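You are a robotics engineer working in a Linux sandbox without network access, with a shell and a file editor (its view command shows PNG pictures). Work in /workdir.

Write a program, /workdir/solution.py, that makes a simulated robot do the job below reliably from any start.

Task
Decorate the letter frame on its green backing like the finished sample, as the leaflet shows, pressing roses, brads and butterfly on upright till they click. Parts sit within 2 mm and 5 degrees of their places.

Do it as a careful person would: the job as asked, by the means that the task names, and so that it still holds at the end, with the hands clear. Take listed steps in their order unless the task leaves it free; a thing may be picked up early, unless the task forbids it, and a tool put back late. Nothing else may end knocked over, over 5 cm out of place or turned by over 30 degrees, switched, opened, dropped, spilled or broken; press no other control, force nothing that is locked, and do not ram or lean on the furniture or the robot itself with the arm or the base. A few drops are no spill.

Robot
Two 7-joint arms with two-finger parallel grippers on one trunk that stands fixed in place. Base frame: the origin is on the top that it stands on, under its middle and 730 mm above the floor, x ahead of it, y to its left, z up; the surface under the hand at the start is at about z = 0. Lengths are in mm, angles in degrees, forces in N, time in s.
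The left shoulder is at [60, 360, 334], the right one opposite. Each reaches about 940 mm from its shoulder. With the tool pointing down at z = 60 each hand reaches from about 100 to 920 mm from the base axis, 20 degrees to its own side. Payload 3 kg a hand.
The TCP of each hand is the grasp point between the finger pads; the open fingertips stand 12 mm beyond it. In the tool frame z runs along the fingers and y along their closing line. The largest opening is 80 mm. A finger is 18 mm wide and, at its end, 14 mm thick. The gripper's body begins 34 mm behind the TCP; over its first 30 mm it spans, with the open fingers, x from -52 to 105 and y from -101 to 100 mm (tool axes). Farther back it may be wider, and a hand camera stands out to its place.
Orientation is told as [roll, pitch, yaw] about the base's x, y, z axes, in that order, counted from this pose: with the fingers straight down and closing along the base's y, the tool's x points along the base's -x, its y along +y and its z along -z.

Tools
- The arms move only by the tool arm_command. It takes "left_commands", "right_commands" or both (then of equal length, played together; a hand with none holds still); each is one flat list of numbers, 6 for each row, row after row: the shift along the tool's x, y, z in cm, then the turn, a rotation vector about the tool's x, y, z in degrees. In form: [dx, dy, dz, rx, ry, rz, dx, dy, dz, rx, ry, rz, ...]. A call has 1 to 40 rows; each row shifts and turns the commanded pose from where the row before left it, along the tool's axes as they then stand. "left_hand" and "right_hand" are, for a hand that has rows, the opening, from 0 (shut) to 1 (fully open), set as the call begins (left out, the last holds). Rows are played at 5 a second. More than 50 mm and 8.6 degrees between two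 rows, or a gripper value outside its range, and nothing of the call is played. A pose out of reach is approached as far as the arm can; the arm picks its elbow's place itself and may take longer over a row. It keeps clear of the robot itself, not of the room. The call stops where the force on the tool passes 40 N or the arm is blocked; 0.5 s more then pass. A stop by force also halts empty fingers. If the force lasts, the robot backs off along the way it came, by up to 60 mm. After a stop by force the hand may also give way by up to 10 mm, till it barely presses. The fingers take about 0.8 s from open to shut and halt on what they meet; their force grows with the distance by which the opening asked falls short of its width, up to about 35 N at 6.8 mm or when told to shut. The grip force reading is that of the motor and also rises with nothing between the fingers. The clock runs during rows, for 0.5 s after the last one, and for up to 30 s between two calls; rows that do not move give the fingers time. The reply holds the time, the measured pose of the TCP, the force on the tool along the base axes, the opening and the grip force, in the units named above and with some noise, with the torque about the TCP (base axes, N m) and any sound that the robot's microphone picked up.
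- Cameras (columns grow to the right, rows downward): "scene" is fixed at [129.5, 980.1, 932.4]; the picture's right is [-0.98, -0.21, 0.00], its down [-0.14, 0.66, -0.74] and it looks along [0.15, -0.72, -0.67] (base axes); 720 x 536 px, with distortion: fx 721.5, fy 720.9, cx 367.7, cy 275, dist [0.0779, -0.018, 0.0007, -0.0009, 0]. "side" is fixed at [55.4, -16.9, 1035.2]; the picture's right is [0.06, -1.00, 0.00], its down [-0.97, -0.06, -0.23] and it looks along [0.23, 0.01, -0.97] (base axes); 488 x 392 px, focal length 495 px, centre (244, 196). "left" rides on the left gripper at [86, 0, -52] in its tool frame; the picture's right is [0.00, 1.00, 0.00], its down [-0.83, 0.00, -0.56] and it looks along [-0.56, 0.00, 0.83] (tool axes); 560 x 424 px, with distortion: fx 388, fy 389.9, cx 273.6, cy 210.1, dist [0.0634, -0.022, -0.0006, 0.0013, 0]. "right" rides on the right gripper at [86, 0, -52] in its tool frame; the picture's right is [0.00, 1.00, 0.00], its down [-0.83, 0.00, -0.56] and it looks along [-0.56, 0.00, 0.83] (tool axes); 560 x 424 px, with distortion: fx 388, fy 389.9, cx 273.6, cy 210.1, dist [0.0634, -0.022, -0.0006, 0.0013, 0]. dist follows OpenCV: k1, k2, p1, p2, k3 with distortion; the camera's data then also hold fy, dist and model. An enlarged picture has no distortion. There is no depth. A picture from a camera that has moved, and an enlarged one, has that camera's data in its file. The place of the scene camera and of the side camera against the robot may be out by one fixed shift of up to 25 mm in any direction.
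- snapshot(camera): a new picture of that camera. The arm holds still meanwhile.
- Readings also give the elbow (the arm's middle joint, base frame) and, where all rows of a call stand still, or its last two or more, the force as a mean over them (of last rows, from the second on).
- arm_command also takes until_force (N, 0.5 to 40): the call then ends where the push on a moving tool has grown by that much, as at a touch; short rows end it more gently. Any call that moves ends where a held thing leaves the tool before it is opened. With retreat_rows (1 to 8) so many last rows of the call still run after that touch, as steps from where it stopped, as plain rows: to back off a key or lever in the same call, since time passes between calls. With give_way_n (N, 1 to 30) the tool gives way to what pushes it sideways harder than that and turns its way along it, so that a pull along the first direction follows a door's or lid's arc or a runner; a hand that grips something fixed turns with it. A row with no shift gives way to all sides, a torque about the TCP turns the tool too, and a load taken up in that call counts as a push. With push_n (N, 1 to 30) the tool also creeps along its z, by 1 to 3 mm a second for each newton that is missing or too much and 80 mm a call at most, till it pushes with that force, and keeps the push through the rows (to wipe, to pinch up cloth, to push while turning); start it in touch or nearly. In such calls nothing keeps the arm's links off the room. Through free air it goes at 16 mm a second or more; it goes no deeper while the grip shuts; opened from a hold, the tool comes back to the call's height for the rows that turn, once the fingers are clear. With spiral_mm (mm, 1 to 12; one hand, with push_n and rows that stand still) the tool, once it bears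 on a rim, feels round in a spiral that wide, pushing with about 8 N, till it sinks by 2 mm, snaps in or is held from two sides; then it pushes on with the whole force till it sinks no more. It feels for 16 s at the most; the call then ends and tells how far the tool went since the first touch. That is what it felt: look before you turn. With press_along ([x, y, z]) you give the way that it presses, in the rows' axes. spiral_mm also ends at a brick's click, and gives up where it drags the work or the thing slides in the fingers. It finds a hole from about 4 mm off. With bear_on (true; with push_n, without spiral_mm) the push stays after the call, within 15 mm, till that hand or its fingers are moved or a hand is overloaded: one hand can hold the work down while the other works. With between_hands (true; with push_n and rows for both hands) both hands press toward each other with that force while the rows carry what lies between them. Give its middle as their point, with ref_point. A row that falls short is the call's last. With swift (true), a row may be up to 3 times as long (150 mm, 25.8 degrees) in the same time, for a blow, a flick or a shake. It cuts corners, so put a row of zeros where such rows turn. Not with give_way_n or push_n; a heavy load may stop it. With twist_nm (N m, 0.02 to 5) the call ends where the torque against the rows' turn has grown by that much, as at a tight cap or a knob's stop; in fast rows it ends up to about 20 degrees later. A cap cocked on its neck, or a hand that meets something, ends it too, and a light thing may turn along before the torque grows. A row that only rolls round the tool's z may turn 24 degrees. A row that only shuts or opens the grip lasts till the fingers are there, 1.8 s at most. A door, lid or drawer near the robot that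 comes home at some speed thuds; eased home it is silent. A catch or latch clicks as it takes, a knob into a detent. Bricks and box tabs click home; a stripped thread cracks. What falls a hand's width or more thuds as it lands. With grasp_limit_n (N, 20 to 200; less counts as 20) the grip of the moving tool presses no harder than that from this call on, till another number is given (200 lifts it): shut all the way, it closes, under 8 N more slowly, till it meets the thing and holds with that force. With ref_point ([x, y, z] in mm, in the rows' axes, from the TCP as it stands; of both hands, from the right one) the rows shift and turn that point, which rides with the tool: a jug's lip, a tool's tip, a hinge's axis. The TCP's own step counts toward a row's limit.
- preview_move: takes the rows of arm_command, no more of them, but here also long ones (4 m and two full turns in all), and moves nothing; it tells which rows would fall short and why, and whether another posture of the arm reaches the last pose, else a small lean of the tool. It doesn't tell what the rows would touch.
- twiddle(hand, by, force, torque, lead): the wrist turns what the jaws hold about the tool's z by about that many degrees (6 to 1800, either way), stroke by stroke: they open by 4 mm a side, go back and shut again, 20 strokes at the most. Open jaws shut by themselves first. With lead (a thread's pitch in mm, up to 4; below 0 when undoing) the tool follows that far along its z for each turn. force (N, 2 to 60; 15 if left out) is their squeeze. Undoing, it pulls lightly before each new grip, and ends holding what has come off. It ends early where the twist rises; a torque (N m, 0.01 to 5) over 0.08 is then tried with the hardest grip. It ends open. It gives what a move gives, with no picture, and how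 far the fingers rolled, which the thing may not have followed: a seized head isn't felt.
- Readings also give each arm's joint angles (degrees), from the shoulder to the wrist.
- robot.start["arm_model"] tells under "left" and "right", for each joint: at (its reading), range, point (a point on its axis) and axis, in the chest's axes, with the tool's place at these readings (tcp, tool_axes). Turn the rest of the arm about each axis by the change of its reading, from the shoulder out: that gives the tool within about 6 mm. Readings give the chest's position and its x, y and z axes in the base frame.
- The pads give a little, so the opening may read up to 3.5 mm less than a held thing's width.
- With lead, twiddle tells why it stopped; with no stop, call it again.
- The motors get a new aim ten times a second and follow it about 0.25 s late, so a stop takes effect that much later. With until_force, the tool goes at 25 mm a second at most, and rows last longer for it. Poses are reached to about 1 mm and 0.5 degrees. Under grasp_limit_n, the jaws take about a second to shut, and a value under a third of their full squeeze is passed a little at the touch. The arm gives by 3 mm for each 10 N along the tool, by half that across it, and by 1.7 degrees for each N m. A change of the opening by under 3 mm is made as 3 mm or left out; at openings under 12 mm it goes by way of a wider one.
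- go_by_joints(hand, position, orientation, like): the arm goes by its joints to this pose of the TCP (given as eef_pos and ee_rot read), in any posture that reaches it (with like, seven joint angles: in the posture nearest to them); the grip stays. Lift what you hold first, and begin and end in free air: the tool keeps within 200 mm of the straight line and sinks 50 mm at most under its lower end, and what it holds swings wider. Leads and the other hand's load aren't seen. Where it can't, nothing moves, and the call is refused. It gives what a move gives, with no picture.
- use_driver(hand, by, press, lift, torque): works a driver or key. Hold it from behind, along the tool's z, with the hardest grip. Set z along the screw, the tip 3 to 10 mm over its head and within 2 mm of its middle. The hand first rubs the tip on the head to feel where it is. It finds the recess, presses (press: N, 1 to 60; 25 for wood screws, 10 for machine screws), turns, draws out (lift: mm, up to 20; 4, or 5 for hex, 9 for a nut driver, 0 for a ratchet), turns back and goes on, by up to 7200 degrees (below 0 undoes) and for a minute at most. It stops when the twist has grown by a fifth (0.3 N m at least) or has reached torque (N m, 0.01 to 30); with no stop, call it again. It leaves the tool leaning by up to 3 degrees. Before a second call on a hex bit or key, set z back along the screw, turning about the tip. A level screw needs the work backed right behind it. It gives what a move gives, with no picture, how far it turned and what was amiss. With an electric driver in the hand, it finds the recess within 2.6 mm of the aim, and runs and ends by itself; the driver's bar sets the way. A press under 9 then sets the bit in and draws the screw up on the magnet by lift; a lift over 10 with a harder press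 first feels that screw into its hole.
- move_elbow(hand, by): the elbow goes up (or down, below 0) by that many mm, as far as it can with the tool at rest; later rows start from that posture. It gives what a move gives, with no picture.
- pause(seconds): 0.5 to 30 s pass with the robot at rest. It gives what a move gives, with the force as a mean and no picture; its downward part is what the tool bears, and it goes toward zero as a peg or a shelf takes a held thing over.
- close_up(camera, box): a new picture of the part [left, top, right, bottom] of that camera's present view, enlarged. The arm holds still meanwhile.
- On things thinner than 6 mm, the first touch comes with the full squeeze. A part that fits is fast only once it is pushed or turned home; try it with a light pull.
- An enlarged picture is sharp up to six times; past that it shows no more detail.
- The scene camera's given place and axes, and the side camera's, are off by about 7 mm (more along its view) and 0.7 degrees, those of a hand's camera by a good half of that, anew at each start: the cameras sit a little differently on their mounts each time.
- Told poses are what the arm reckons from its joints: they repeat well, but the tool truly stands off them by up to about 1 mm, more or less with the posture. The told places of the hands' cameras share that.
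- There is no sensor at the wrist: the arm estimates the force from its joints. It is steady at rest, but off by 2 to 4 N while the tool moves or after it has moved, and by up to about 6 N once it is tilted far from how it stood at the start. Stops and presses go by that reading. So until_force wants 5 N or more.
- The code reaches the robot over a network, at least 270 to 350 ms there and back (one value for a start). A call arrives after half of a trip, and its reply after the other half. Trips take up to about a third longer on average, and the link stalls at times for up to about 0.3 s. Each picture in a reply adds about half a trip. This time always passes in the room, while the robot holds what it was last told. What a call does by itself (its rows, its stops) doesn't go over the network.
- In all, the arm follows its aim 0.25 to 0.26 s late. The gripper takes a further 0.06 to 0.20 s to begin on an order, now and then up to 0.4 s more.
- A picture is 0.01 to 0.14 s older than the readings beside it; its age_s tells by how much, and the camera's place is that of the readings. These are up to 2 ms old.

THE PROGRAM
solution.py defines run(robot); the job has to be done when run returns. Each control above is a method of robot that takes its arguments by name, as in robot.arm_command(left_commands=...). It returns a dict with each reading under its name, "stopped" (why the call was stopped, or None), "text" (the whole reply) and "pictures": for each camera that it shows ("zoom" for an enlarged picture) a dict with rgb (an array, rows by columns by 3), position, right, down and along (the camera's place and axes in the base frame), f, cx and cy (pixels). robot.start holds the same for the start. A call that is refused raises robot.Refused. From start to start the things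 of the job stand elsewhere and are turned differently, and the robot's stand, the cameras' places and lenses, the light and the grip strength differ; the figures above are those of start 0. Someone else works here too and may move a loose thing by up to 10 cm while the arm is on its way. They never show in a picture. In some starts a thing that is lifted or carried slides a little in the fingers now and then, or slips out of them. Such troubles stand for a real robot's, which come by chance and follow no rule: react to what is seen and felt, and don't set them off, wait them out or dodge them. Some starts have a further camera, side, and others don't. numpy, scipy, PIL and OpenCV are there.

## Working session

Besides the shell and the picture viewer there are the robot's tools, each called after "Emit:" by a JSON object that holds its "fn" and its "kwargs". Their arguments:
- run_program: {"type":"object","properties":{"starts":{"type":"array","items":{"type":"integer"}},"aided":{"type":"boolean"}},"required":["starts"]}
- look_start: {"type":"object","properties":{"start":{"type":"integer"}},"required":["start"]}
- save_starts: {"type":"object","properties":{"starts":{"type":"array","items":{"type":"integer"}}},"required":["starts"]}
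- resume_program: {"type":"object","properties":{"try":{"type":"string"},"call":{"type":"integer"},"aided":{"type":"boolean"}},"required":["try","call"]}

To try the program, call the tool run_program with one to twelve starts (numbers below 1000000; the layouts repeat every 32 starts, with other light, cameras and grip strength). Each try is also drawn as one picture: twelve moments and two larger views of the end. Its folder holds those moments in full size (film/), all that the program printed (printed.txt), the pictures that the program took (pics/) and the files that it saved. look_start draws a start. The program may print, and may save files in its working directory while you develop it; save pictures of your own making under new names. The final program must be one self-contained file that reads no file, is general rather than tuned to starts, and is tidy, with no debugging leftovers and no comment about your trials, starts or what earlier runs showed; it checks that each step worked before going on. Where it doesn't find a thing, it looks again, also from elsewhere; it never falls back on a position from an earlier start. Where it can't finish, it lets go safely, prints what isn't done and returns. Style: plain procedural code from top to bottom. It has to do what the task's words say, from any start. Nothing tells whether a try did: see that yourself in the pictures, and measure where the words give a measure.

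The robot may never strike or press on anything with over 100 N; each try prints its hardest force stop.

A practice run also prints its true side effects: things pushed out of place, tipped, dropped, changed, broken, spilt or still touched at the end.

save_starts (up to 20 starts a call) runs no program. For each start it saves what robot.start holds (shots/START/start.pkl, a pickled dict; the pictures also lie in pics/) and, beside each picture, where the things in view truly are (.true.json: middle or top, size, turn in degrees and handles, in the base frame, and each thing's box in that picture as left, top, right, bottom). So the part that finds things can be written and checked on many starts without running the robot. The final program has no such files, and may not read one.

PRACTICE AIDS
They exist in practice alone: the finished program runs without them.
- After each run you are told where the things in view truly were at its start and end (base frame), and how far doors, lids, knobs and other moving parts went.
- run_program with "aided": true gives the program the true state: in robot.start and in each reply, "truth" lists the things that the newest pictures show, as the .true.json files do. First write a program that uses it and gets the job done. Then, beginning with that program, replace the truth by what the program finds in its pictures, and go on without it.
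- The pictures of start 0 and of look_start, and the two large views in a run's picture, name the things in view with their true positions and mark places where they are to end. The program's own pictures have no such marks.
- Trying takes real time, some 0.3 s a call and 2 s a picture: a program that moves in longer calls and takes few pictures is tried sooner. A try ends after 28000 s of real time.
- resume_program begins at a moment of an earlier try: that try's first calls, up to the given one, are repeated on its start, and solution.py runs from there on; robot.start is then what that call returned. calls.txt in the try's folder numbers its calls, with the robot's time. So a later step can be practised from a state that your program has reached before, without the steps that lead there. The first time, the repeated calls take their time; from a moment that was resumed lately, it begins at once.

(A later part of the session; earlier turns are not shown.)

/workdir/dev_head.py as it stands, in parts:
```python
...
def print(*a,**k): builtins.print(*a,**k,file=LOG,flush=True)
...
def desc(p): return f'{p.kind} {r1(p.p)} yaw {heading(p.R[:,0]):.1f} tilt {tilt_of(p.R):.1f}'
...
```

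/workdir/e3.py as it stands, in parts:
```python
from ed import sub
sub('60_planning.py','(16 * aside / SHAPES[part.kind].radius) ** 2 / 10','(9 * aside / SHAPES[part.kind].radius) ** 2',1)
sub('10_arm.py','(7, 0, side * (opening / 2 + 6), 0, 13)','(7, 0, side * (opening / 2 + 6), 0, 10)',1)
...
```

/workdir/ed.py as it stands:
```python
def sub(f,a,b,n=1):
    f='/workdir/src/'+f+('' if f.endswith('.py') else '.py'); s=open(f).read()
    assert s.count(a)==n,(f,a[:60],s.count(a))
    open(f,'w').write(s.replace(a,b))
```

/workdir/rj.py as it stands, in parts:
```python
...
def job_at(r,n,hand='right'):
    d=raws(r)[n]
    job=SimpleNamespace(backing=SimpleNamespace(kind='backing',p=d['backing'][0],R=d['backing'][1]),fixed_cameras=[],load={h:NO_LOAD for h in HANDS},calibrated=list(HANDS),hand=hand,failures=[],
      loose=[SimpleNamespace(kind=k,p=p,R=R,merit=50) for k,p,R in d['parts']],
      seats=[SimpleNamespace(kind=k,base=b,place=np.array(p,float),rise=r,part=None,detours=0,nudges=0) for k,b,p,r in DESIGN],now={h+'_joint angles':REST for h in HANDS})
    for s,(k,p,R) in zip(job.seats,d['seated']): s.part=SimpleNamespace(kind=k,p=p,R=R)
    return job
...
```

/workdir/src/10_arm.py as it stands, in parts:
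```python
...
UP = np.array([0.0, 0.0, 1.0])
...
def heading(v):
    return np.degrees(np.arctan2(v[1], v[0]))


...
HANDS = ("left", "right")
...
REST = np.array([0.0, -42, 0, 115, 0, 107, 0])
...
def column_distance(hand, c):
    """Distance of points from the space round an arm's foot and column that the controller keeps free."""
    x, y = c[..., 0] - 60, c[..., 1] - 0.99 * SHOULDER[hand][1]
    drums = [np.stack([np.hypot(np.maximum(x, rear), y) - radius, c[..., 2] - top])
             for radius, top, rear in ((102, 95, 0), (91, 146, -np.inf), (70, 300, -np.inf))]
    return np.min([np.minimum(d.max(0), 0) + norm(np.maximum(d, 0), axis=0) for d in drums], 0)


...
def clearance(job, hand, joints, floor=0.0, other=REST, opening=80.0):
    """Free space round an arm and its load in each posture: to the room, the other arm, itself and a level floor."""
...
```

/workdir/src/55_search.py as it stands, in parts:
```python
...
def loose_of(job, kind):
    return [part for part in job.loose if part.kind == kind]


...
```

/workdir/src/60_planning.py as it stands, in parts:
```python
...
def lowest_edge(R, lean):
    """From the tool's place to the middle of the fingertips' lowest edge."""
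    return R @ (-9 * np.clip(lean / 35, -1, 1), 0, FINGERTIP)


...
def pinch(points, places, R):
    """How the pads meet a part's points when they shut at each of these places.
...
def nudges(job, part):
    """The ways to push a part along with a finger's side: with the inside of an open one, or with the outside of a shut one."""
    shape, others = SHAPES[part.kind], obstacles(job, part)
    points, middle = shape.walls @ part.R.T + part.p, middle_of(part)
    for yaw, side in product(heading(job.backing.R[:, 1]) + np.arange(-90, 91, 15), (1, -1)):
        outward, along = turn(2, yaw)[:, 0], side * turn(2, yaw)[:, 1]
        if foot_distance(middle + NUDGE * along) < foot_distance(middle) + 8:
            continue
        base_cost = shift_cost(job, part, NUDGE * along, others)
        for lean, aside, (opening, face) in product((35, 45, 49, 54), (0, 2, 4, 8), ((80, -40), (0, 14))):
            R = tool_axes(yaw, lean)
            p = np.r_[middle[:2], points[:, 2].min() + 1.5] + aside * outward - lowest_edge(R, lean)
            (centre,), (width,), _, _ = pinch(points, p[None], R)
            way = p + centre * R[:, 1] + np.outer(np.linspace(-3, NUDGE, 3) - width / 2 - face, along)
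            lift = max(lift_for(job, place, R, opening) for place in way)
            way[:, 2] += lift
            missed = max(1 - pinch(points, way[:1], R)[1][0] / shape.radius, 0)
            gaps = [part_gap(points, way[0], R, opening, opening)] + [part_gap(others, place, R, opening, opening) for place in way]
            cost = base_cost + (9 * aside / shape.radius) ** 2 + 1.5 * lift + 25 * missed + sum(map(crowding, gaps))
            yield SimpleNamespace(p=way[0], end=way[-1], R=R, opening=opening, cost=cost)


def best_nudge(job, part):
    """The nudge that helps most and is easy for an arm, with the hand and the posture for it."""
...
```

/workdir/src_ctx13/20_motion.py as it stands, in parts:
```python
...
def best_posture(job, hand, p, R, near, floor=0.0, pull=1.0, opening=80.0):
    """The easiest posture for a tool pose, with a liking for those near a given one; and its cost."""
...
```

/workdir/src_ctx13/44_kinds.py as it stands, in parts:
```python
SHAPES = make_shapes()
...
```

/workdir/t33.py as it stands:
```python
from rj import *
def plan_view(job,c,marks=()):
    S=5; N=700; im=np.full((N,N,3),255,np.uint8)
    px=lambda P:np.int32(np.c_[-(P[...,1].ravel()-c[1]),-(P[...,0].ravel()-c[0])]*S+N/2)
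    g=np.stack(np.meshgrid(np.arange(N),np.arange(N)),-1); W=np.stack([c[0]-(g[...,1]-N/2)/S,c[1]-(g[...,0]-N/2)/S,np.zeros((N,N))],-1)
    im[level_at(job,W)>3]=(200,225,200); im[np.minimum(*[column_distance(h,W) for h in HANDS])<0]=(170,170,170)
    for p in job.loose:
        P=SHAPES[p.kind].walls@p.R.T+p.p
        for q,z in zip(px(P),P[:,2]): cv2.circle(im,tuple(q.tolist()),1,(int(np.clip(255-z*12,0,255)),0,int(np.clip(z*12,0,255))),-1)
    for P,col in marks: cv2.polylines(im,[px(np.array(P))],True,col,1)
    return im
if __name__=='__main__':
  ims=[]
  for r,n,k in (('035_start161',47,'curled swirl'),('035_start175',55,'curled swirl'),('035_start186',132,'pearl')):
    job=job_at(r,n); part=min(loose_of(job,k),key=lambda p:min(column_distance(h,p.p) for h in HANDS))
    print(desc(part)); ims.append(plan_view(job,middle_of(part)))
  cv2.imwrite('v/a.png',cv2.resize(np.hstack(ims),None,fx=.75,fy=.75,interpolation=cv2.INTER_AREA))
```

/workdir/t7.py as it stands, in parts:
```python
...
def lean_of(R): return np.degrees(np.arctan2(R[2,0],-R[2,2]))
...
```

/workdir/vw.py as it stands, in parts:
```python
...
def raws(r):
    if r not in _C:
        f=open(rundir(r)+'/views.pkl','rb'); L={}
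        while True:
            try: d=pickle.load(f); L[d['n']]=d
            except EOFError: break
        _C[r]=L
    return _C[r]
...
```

```bash
cd /workdir && awk '/^SEAT frame/{f=1;next} f' runs/038_start239/log.txt | grep -vE "go_ [lr]" | cut -c1-190 | head -120
```

```text
plan curled swirl left [166.5,-278.1,22.2] yaw 40 lean 49 w 57.9 cost 59.7 STAGE
  [106] t217.1 arm l [215.1,-236.7,128.6] [-0.3,49.1,39.8] F[-0.2,0.9,-1.8] o79.9/0.1   
ident 50 1 [169.0,-281.0,0.0] curled swirl [168.8,-282.5,0.9] yaw -170.0 tilt 11.7 m55 s0.57 o0.06
ident 50 11 [169.0,-281.0,0.0] curled swirl [168.8,-282.5,0.9] yaw -170.0 tilt 11.7 m55 s0.57 o0.06
plan curled swirl left [166.2,-277.0,21.0] yaw 35 lean 49 w 57.8 cost 54.4 STAGE
  [108] t237.0 arm l [178.4,-262.3,61.2] [-6.0,48.9,35.3] F[0.1,-1.1,-0.2] o67.0/0.1  {'left_hand': 0.84} 
measure [50, 51] curled swirl [169.7,-282.2,3.9] yaw -169.5 tilt 23.3 s0.83 moved [0.83,0.3,2.91] [4.0,-10.7,0.8]
plan curled swirl left [164.2,-277.8,21.9] yaw 31 lean 49 w 58.1 cost 48.9 STAGE
  [110] t264.3 arm l [164.5,-277.7,22.0] [-12.3,48.3,30.7] F[2.2,1.4,-0.6] o67.0/0.1  {'until_force': 8.0, 'left_hand': 0.84} 
  [111] t267.0 arm l [164.4,-277.7,22.0] [-12.3,48.3,30.7] F[1.7,0.7,-0.5] o52.1/0.0  {'grasp_limit_n': 25, 'left_hand': 0.63} 
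Setback: the fingers did not close on the curled swirl as they should
  [112] t268.6 arm l [164.4,-277.7,22.0] [-12.3,48.3,30.7] F[1.7,0.7,-0.4] o60.4/0.0  {'left_hand': 0.75} 
  [113] t271.1 arm l [205.9,-222.5,133.3] [-12.2,48.3,30.7] F[0.3,0.1,-1.9] o60.4/0.1   
plan curled swirl right [164.2,-277.8,21.9] yaw 31 lean 49 w 58.1 cost 65.6 STAGE
  [118] t310.6 arm r [203.3,-225.7,127.9] [-12.1,48.5,30.8] F[2.7,-3.0,-2.1] o47.5/0.0   
ident 52 1 [168.0,-283.0,0.0] curled swirl [163.1,-292.1,1.5] yaw 170.1 tilt 17.9 m108 s0.83 o0.03
Setback: there is no way to grip the curled swirl
  [120] t328.1 arm r [203.3,-225.7,127.9] [-12.1,48.5,30.8] F[2.6,-3.1,-2.1] o55.4/0.1  {'right_hand': 0.69} 
  [125] t338.7 arm l [250.8,-243.4,294.9] [0.0,45.0,29.0] F[0.3,-0.2,-1.0] o60.4/0.1   
ident 54 11 [152.0,-263.0,0.0] curled swirl [162.3,-291.4,0.7] yaw 168.4 tilt 7.8 m64 s0.62 o0.06
nudge curled swirl [162.3,-291.4,0.7] yaw 168.4 tilt 7.8 left [168.5,-276.9,21.6] [156.9,-233.4,21.6] o 80 yaw 15 lean 45 cost 45.1
  [129] t347.4 arm l [226.9,-261.5,130.7] [-0.2,45.1,14.9] F[1.7,-1.6,-0.6] o60.4/0.0   
ident 55 1 [162.0,-291.0,0.0] curled swirl [163.1,-291.9,1.4] yaw 167.7 tilt 16.6 m111 s0.84 o0.06
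nudge curled swirl [163.1,-291.9,1.4] yaw 167.7 tilt 16.6 left [169.3,-276.6,24.9] [157.7,-233.2,24.9] o 80 yaw 15 lean 49 cost 39.8
  [132] t352.2 arm l [230.5,-260.1,131.1] [-0.1,48.9,14.9] F[1.0,-0.7,-0.8] o60.4/0.2   
  [133] t353.8 arm l [187.6,-271.8,65.7] [-0.1,48.9,14.9] F[0.8,0.6,-1.5] o79.9/0.0  {'left_hand': 1.0} 
  [134] t356.6 arm l [169.3,-276.8,25.0] [-0.1,48.9,14.9] F[2.5,-0.9,-0.8] o79.9/0.0  {'until_force': 8.0} 
  [135] t360.6 arm l [157.4,-233.2,24.8] [-0.1,48.9,14.9] F[0.8,-1.5,-0.8] o79.9/0.1  {'until_force': 15} 
  [136] t361.6 arm l [157.9,-236.3,24.6] [-0.1,48.9,14.9] F[1.1,-0.9,-1.4] o79.9/0.1   
  [137] t363.6 arm l [178.2,-231.4,69.9] [-0.1,48.9,14.9] F[1.1,-0.9,-1.8] o79.9/0.0   
  [138] t365.2 arm l [178.2,-231.4,69.8] [-0.1,48.9,14.9] F[1.1,-0.9,-1.8] o79.9/0.1  {'left_hand': 1.0} 
  [139] t366.8 arm l [220.2,-219.5,133.9] [-0.1,48.9,14.9] F[2.3,-1.0,-0.7] o79.9/0.1   
ident 56 1 [151.0,-252.0,0.0] curled swirl [156.7,-285.1,0.5] yaw 170.1 tilt 2.0 m123 s0.92 o0.03
plan curled swirl left [154.7,-281.9,20.4] yaw 20 lean 52 w 58.3 cost 111.2 STAGE
  [142] t376.6 arm l [217.0,-259.4,124.9] [0.3,52.0,20.2] F[1.6,0.5,-0.7] o79.9/0.1   
ident 57 1 [157.0,-285.0,0.0] curled swirl [156.7,-285.6,0.5] yaw 170.3 tilt 2.9 m115 s0.89 o0.01
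plan curled swirl left [154.7,-282.2,20.4] yaw 20 lean 52 w 58.3 cost 103.8 STAGE
  [144] t383.0 arm l [173.5,-275.3,60.8] [-0.3,52.1,19.7] F[1.3,-0.8,0.1] o67.0/0.1  {'left_hand': 0.84} 
measure [57, 58] curled swirl [156.3,-285.7,-0.1] yaw 169.9 tilt 3.2 s0.85 moved [-0.5,-0.15,-0.96] [0.5,1.0,-0.5]
plan curled swirl left [155.2,-281.3,18.7] yaw 15 lean 49 w 58.4 cost 107.2 STAGE
  [146] t415.6 arm l [220.5,-258.1,132.4] [-0.3,52.1,19.6] F[1.2,-2.3,-0.5] o67.0/0.0   
nudge curled swirl [156.3,-285.7,-0.1] yaw 169.9 tilt 3.2 left [164.2,-271.1,24.9] [152.7,-227.6,24.9] o 80 yaw 15 lean 49 cost 39.9
  [148] t419.5 arm l [226.2,-255.1,131.6] [0.2,49.1,15.1] F[0.9,-2.4,-1.1] o67.0/0.1   
ident 59 1 [157.0,-286.0,0.0] curled swirl [156.7,-285.7,0.6] yaw 170.3 tilt 2.9 m117 s0.90 o0.02
nudge curled swirl [156.7,-285.7,0.6] yaw 170.3 tilt 2.9 left [164.7,-271.4,24.9] [153.2,-227.9,24.9] o 80 yaw 15 lean 49 cost 38.0
  [151] t424.0 arm l [226.2,-255.1,131.6] [0.2,49.1,15.1] F[1.0,-2.4,-1.1] o67.0/0.0   
  [152] t425.6 arm l [182.3,-266.4,65.8] [0.2,49.1,15.1] F[1.0,-2.5,-0.4] o79.9/0.1  {'left_hand': 1.0} 
  [153] t428.4 arm l [164.7,-271.6,24.8] [0.2,49.1,15.1] F[0.8,-1.8,0.2] o79.9/0.0  {'until_force': 8.0} 
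  [154] t432.4 arm l [153.2,-228.3,24.7] [0.2,49.1,15.1] F[1.8,-2.5,-0.6] o79.9/0.0  {'until_force': 15} 
  [155] t433.6 arm l [153.7,-231.2,24.7] [0.2,49.1,15.1] F[0.8,-1.1,-0.4] o79.9/0.0   
  [156] t435.6 arm l [173.4,-226.2,70.2] [0.2,49.1,15.2] F[2.3,-0.1,-2.4] o79.9/0.1   
  [157] t437.3 arm l [173.5,-226.2,70.3] [0.2,49.1,15.2] F[2.4,-0.2,-2.4] o79.9/0.1  {'left_hand': 1.0} 
  [158] t438.9 arm l [215.8,-215.0,133.5] [0.2,49.1,15.2] F[0.7,-2.1,-0.1] o79.9/0.0   
ident 60 1 [147.0,-247.0,0.0] curled swirl [154.3,-277.8,0.3] yaw 168.1 tilt 21.3 m44 s0.52 o0.06
ident 60 11 [147.0,-247.0,0.0] curled swirl [154.3,-277.8,0.3] yaw 168.1 tilt 21.3 m44 s0.52 o0.06
nudge curled swirl [154.3,-277.8,0.3] yaw 168.1 tilt 21.3 left [161.1,-263.4,21.6] [149.5,-219.9,21.6] o 80 yaw 15 lean 45 cost 41.7
  [161] t449.8 arm l [219.8,-247.7,130.5] [0.2,45.2,15.2] F[1.0,-0.1,-0.5] o79.9/0.1   
ident 61 1 [155.0,-280.0,0.0] curled swirl [156.7,-285.4,0.5] yaw 170.4 tilt 4.2 m110 s0.86 o0.01
nudge curled swirl [156.7,-285.4,0.5] yaw 170.4 tilt 4.2 left [164.7,-271.0,24.9] [153.1,-227.5,24.9] o 80 yaw 15 lean 49 cost 38.4
  [164] t454.0 arm l [225.9,-254.1,131.3] [-0.3,49.2,14.6] F[2.3,-0.7,-1.0] o79.9/0.1   
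  [165] t455.6 arm l [183.1,-266.3,65.7] [-0.3,49.2,14.6] F[1.9,-1.4,-0.7] o79.9/0.0  {'left_hand': 1.0} 
  [166] t458.4 arm l [164.9,-271.0,24.9] [-0.2,49.2,14.6] F[2.1,-1.6,-1.5] o79.9/0.0  {'until_force': 8.0} 
  [167] t462.4 arm l [153.3,-227.4,24.7] [-0.3,49.2,14.6] F[2.3,-1.9,-0.8] o79.9/0.1  {'until_force': 15} 
  [168] t463.4 arm l [153.8,-230.1,24.8] [-0.2,49.2,14.6] F[1.8,-1.6,-0.8] o79.9/0.1   
  [169] t465.6 arm l [174.1,-225.0,70.6] [-0.3,49.2,14.6] F[0.3,-1.9,-1.7] o79.9/0.0   
  [170] t467.3 arm l [174.0,-225.0,70.4] [-0.3,49.2,14.6] F[0.3,-1.8,-1.7] o79.9/0.1  {'left_hand': 1.0} 
  [171] t468.9 arm l [216.1,-213.4,133.0] [-0.3,49.1,14.6] F[-0.1,-1.5,-0.3] o79.9/0.0   
ident 62 1 [146.0,-246.0,0.0] curled swirl [153.9,-276.8,0.3] yaw 171.4 tilt 19.4 m36 s0.48 o0.08
ident 62 11 [146.0,-246.0,0.0] curled swirl [153.9,-276.8,0.3] yaw 171.4 tilt 19.4 m36 s0.48 o0.08
Setback: there is no way to grip the curled swirl
  [176] t484.7 arm r [193.9,-289.3,339.0] [0.0,34.0,-16.1] F[0.8,-0.3,0.7] o55.4/0.1   
ident 64 11 [145.0,-257.0,0.0] curled swirl [158.1,-285.6,0.4] yaw 168.4 tilt 2.5 m114 s0.88 o0.05
plan curled swirl right [155.7,-282.8,19.6] yaw 10 lean 49 w 58.8 cost 139.9 STAGE
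  [182] t498.6 arm r [217.9,-272.6,126.8] [-0.1,49.1,9.9] F[0.9,-1.8,-0.1] o55.4/0.1   
ident 65 1 [158.0,-285.0,0.0] curled swirl [156.5,-285.6,0.4] yaw 169.8 tilt 3.0 m114 s0.88 o0.01
plan curled swirl right [154.6,-282.4,20.4] yaw 20 lean 52 w 58.2 cost 109.9 STAGE
  [184] t521.0 arm r [172.1,-276.3,60.7] [0.2,52.0,20.1] F[2.2,-1.0,-0.3] o66.7/0.1  {'right_hand': 0.84} 
measure [65, 66] curled swirl [156.5,-285.5,0.5] yaw 169.6 tilt 2.7 s0.88 moved [-0.04,0.09,0.08] [0.5,-0.2,-0.2]
plan curled swirl right [154.5,-282.4,20.4] yaw 20 lean 52 w 58.2 cost 99.4 STAGE
  [186] t528.0 arm r [159.7,-281.1,33.5] [0.2,51.9,20.0] F[0.8,-2.2,0.0] o66.7/0.1  {'until_force': 8.0, 'right_hand': 0.84} right hand out of reach, approached as far as the arm can: row 8 
Setback: the fingers did not get down to the curled swirl
  [187] t529.6 arm r [159.6,-281.1,33.4] [0.2,51.9,20.0] F[0.6,-2.2,0.1] o74.6/0.1  {'right_hand': 0.93} 
  [188] t532.0 arm r [219.1,-259.6,133.0] [0.2,51.9,20.0] F[0.7,-1.8,-1.1] o74.6/0.1   
plan curled swirl left [154.5,-282.4,20.4] yaw 20 lean 52 w 58.2 cost 122.0 STAGE
  [193] t546.9 arm l [216.5,-260.2,125.0] [0.2,51.8,20.3] F[1.8,-0.8,-0.3] o79.9/0.1   
ident 67 1 [157.0,-286.0,0.0] curled swirl [156.6,-285.5,0.7] yaw 170.0 tilt 2.3 m117 s0.90 o0.01
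plan curled swirl left [154.5,-282.3,20.4] yaw 20 lean 52 w 58.3 cost 114.0 STAGE
  [195] t553.1 arm l [172.9,-275.4,60.4] [0.1,51.8,20.3] F[1.8,-1.6,-0.3] o67.0/0.0  {'left_hand': 0.84} 
measure [67, 68] curled swirl [156.3,-285.6,0.2] yaw 170.0 tilt 2.8 s0.86 moved [-0.31,-0.1,-0.47] [-0.1,0.5,-0.1]
plan curled swirl left [154.3,-282.4,20.4] yaw 20 lean 52 w 58.3 cost 114.8 STAGE
  [197] t560.3 arm l [159.4,-280.7,33.1] [0.1,51.8,20.3] F[1.6,-1.5,-1.3] o67.0/0.2  {'until_force': 8.0, 'left_hand': 0.84} left hand out of reach, approached as far as the arm can: row 8 (
Setback: the fingers did not get down to the curled swirl
  [198] t562.0 arm l [159.5,-280.6,33.2] [0.1,51.8,20.3] F[1.6,-1.5,-1.4] o74.9/0.1  {'left_hand': 0.94} 
  [199] t564.4 arm l [220.3,-258.3,132.8] [0.1,51.8,20.3] F[1.4,-0.3,-1.0] o74.9/0.1   
plan curled swirl right [154.3,-282.4,20.4] yaw 20 lean 52 w 58.3 cost 132.2 STAGE
  [205] t580.9 arm r [216.4,-260.0,125.7] [-0.2,52.2,19.7] F[1.2,-3.2,-1.1] o74.6/0.0   
ident 69 1 [156.0,-286.0,0.0] curled swirl [156.8,-285.5,0.7] yaw 170.4 tilt 3.3 m116 s0.89 o0.00
plan curled swirl right [154.5,-281.3,21.5] yaw 15 lean 52 w 58.4 cost 98.5 STAGE
  [207] t608.6 arm r [171.0,-272.7,61.5] [-6.4,52.0,14.9] F[2.5,-2.1,-1.1] o66.7/0.0  {'right_hand': 0.84} 
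measure [69, 70] curled swirl [156.6,-285.6,0.3] yaw 170.0 tilt 2.8 s0.87 moved [-0.22,-0.07,-0.47] [0.8,0.1,-0.5]
plan curled swirl right [154.6,-282.3,20.4] yaw 20 lean 52 w 58.3 cost 117.1 STAGE
  [209] t615.8 arm r [159.6,-280.4,32.9] [-0.1,51.8,19.9] F[0.3,-2.7,0.6] o66.7/0.1  {'until_force': 8.0, 'right_hand': 0.84} right hand out of reach, approached as far as the arm can: row 8
Setback: the fingers did not get down to the curled swirl
  [210] t617.4 arm r [159.6,-280.4,32.9] [-0.1,51.8,19.9] F[0.4,-2.7,0.4] o74.6/0.0  {'right_hand': 0.93} 
  [211] t619.8 arm r [219.3,-258.3,133.8] [-0.1,51.8,20.0] F[2.9,-2.7,-1.4] o74.6/0.1   
plan curled swirl left [154.6,-282.3,20.4] yaw 20 lean 52 w 58.3 cost 139.7 STAGE
  [217] t637.6 arm l [216.3,-259.6,125.5] [0.3,52.0,20.2] F[2.5,-1.4,0.1] o74.9/0.0   
ident 71 1 [157.0,-285.0,0.0] curled swirl [156.6,-285.4,0.6] yaw 170.0 tilt 2.2 m117 s0.90 o0.00
plan curled swirl left [154.5,-282.2,20.4] yaw 20 lean 52 w 58.3 cost 124.3 STAGE
  [219] t644.1 arm l [173.3,-275.9,60.6] [0.3,52.0,20.2] F[0.7,-1.1,0.7] o67.0/0.0  {'left_hand': 0.84} 
measure [71, 72] curled swirl [156.0,-285.8,-0.3] yaw 170.1 tilt 4.3 s0.84 moved [-0.58,-0.38,-0.91] [-1.1,1.8,0.2]
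plan curled swirl left [155.0,-281.3,18.7] yaw 15 lean 49 w 58.4 cost 125.7 STAGE
  [221] t668.9 arm l [161.6,-277.4,35.1] [-6.1,48.7,15.3] F[1.3,-0.2,-0.7] o67.0/0.1  {'until_force': 8.0, 'left_hand': 0.84} left hand out of reach, approached as far as the arm can: row 8 
Setback: the fingers did not get down to the curled swirl
  [222] t670.5 arm l [161.6,-277.3,35.1] [-6.1,48.7,15.3] F[1.2,-0.2,-0.6] o74.9/0.1  {'left_hand': 0.94} 
  [223] t672.9 arm l [215.6,-250.7,133.7] [-6.1,48.7,15.3] F[0.5,0.0,-1.2] o74.9/0.0   
plan curled swirl right [155.0,-281.3,18.7] yaw 15 lean 49 w 58.4 cost 143.5 STAGE
  [228] t706.2 arm r [211.8,-252.9,125.9] [-6.3,48.8,15.3] F[1.9,-2.3,-1.5] o74.6/0.0   
ident 73 1 [156.0,-286.0,0.0] curled swirl [156.6,-285.7,0.4] yaw 170.6 tilt 5.0 m110 s0.86 o0.01
plan curled swirl right [154.4,-281.4,21.5] yaw 15 lean 52 w 58.3 cost 112.7 STAGE
```

```bash
cd /workdir && python3 - <<'EOF'
from ed import sub
sub('60_planning.py','product((35, 45, 49, 54), (0, 2, 4, 8),','product((35, 39, 42, 45, 49, 54), (-4, 0, 2, 4, 8),',1)
sub('60_planning.py','''            missed = max(1 - pinch(points, way[:1], R)[1][0] / shape.radius, 0)
''','''            missed = np.clip(1 - pinch(points, way[0] + np.outer((1, 2.5, 4, 5.5), UP), R)[1] / shape.radius, 0, 1).mean()
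''',1)
sub('60_planning.py','+ 1.5 * lift + 25 * missed','+ lift + 70 * missed',1)
EOF
python3 build.py dev_head.py; cat > t34.py <<'EOF'
from t33 import *
import time
ims=[]
for r,n,k in (('035_start161',47,'curled swirl'),('035_start175',55,'curled swirl'),('038_start239',56,'curled swirl'),('038_start239',59,'curled swirl'),('038_start225',56,'curled swirl'),('035_start186',132,'pearl')):
    job=job_at(r,n); part=min(loose_of(job,k),key=lambda p:min(column_distance(h,p.p) for h in HANDS)); seat=next(s for s in job.seats if s.kind==k and not s.part)
    if (r,n)==('038_start239',56): part.p,part.R=[(p,R) for kk,p,R in raws(r)[55]['parts'] if kk==k][0]
    t=time.time(); print(desc(part))
    g=best_nudge(job,part); print(g.hand,g.p.round(1),g.end.round(1),g.opening,'yaw',round(heading(-g.R[:,0])),'lean',round(lean_of(g.R)),'cost',round(g.cost,1),'time',round(time.time()-t,1),'corner',(g.p+lowest_edge(g.R,lean_of(g.R)))[2].round(1))
    print('  clear',[clearance(job,g.hand,best_posture(job,g.hand,q,g.R,REST,-40,.3,g.opening)[0][None],-40,opening=g.opening).round(1) for q in(g.p,g.end)],'widths',pinch(SHAPES[k].walls@part.R.T+part.p,g.p+np.outer((0,1,2.5,4,5.5),UP),g.R)[1].round())
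    marks=[(q+np.array([(x,s*(g.opening/2+y),12) for x,y in((-9,0),(-9,14),(9,14),(9,0))])@g.R.T,c) for q,c in((g.p,(0,0,0)),(g.end,(0,160,255))) for s in(1,-1)]
    ims.append(plan_view(job,g.p,marks))
cv2.imwrite('v/a.png',cv2.resize(np.vstack([np.hstack(ims[:3]),np.hstack(ims[3:])]),None,fx=.6,fy=.6,interpolation=cv2.INTER_AREA))
EOF
OMP_NUM_THREADS=1 python3 t34.py; grep -n -A9 "^hold 62" runs/038_start207/log.txt | cut -c1-220;  awk '/^SEAT frame/{f=1;next} f' runs/038_start207/log.txt | grep -E "^(plan|nudge|Setback|measure|ident)" | head -30 | cut -c1-150
```

```text
curled swirl [ 164.5 -423.     3.8] yaw -161.2 tilt 23.0
right [ 167.9 -447.7   21.5] [ 156.2 -491.1   21.5] 80 yaw -15 lean 49 cost 35.4 time 3.3 corner 6.8
  clear [array([15.7]), array([28.9])] widths [40. 40. 39. 29. 27.]
curled swirl [ 169.3 -282.2    3.2] yaw -169.5 tilt 23.1
left [ 167.  -273.    21.6] [ 155.4 -229.5   21.6] 80 yaw 15 lean 45 cost 34.7 time 3.2 corner 6.8
  clear [array([3.6]), array([23.3])] widths [54. 54. 52. 52. 51.]
curled swirl [ 162.3 -291.4    0.7] yaw 168.4 tilt 7.8
left [ 168.5 -276.9   21.6] [ 156.9 -233.4   21.6] 80 yaw 15 lean 45 cost 67.5 time 3.4 corner 6.8
  clear [array([2.1]), array([22.1])] widths [49. 48. 46. 12.  6.]
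curled swirl [ 156.3 -285.7   -0.1] yaw 169.9 tilt 3.2
left [ 163.3 -271.8   21.6] [ 151.8 -228.3   21.6] 80 yaw 15 lean 45 cost 79.8 time 3.3 corner 6.8
  clear [array([1.7]), array([21.1])] widths [  50.   47.   44.    0. -198.]
curled swirl [ 156.5 -415.3    3.6] yaw -140.8 tilt 19.2
right [ 156.  -441.2   21.5] [ 144.2 -484.6   21.5] 80 yaw -15 lean 49 cost 59.9 time 3.5 corner 6.8
  clear [array([2.7]), array([15.7])] widths [35. 34. 33. 25. 20.]
pearl [163.9 303.9   1.3] yaw 11.1 tilt 29.3
right [157.1 275.2  22.7] [145.6 231.7  22.7] 80 yaw -15 lean 54 cost 42.3 time 2.8 corner 8.4
  clear [array([2.9]), array([14.1])] widths [14. 14. 13. 12. 10.]
123:hold 62 curled swirl shift [0.53,-0.09,0.49] turn [-1.0,0.2,-0.7] s0.90 at [-14.3,-4.4,11.6] axis [0.932,0.064,-0.357]
124-  [126] t314.6 arm l [170.7,-289.1,32.3] [-11.9,48.2,30.9] F[-1.4,0.7,0.6] o56.7/23.6   left hand out of reach, approached as far as the arm can: row 4 (row 4: the arm would meet the robot's body; short by 10.0 mm an
125-DRIFT left [26.0,65.0,53.0,114.0,27.0,6.0,60.0] [36.0,66.0,45.0,94.0,25.0,18.0,67.0] [27.0,63.0,52.0,112.0,28.0,8.0,62.0] gaps [52.0,51.0]
126-  [127] t322.0 arm l [170.8,-289.0,32.3] [-11.9,48.2,30.9] F[-1.4,0.7,0.5] o56.7/23.4  {'until_force': 8.0} 
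127-DRIFT left [27.0,63.0,52.0,112.0,28.0,8.0,62.0] [36.0,67.0,45.0,93.0,25.0,18.0,67.0] [27.0,63.0,52.0,112.0,28.0,8.0,62.0] gaps [48.0,51.0]
128-  [128] t323.7 arm l [170.8,-289.0,32.2] [-11.9,48.2,30.9] F[-1.3,0.8,0.6] o62.9/0.1  {'left_hand': 0.79} 
129-  [129] t325.7 arm l [182.7,-270.4,77.1] [-11.9,48.1,30.9] F[-0.3,1.8,1.7] o62.9/0.0   
130-  [130] t327.4 arm l [209.2,-238.6,133.6] [-11.9,48.1,30.9] F[-0.9,0.7,1.6] o62.9/0.0   
131-plan curled swirl left [172.7,-289.4,25.5] yaw 35 lean 49 w 58.4 cost 45.7 STAGE
132-  [131] t358.7 go_ l [216.2,-242.7,132.5] [-6.1,48.6,35.2] F[1.2,2.1,1.5] o62.9/0.0 [18,43,54,120,38,23,63]  
plan curled swirl left [165.3,-278.0,19.5] yaw 36 lean 45 w 58.1 cost 111.4 STAGE
ident 58 1 [168.0,-283.0,0.0] curled swirl [169.1,-283.1,1.6] yaw -169.6 tilt 21.6 m101 s0.79 o0.04
plan curled swirl left [162.5,-283.6,19.8] yaw 6 lean 45 w 55.3 cost 109.0 STAGE
ident 59 1 [167.0,-283.0,0.0] curled swirl [168.9,-282.7,1.6] yaw -171.3 tilt 22.0 m107 s0.82 o0.03
plan curled swirl left [165.6,-277.5,21.0] yaw 35 lean 49 w 57.8 cost 67.0 STAGE
ident 60 1 [167.0,-283.0,0.0] curled swirl [169.1,-283.4,1.7] yaw -169.5 tilt 22.6 m103 s0.80 o0.04
plan curled swirl left [165.1,-276.8,21.8] yaw 31 lean 49 w 57.8 cost 35.2 STAGE
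measure [60, 61] curled swirl [169.4,-282.5,4.7] yaw -169.0 tilt 23.9 s0.88 moved [0.08,0.16,0.78] [0.2,-0.3,0.1]
plan curled swirl left [163.9,-278.2,21.9] yaw 31 lean 49 w 58.2 cost 24.1 STAGE
plan curled swirl left [172.7,-289.4,25.5] yaw 35 lean 49 w 58.4 cost 45.7 STAGE
ident 63 1 [174.0,-294.0,6.0] curled swirl [175.8,-294.2,6.3] yaw -167.4 tilt 4.8 m116 s0.89 o0.02
plan curled swirl left [173.4,-290.3,24.2] yaw 35 lean 49 w 58.5 cost 33.0 STAGE
measure [63, 64] curled swirl [175.7,-294.1,5.9] yaw -168.1 tilt 3.1 s0.85 moved [-0.07,0.06,-0.35] [1.9,0.3,-0.8]
plan curled swirl left [173.8,-291.0,24.9] yaw 40 lean 49 w 58.4 cost 26.5 STAGE
plan curled swirl left [223.8,-50.7,21.2] yaw -118 lean 0 w 28.5 cost 1.4 direct
ident 67 1 [229.0,-40.0,6.0] curled swirl [229.7,-40.2,6.3] yaw 152.2 tilt 1.9 m121 s0.91 o0.03
plan curled swirl left [224.4,-50.4,21.8] yaw -118 lean -2 w 28.5 cost -6.5 direct
measure [67, 68] curled swirl [229.6,-40.2,5.8] yaw 151.8 tilt 0.7 s0.82 moved [-0.13,-0.02,-0.72] [1.0,-0.4,-0.3]
plan curled swirl left [224.0,-50.7,21.0] yaw -118 lean 0 w 28.5 cost -12.6 direct
measure [73, 74] curled swirl [420.6,-140.3,21.9] yaw -90.3 tilt 0.7 s0.88 moved [0.06,-0.15,0.35] [-0.1,-0.4,0.1]
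```

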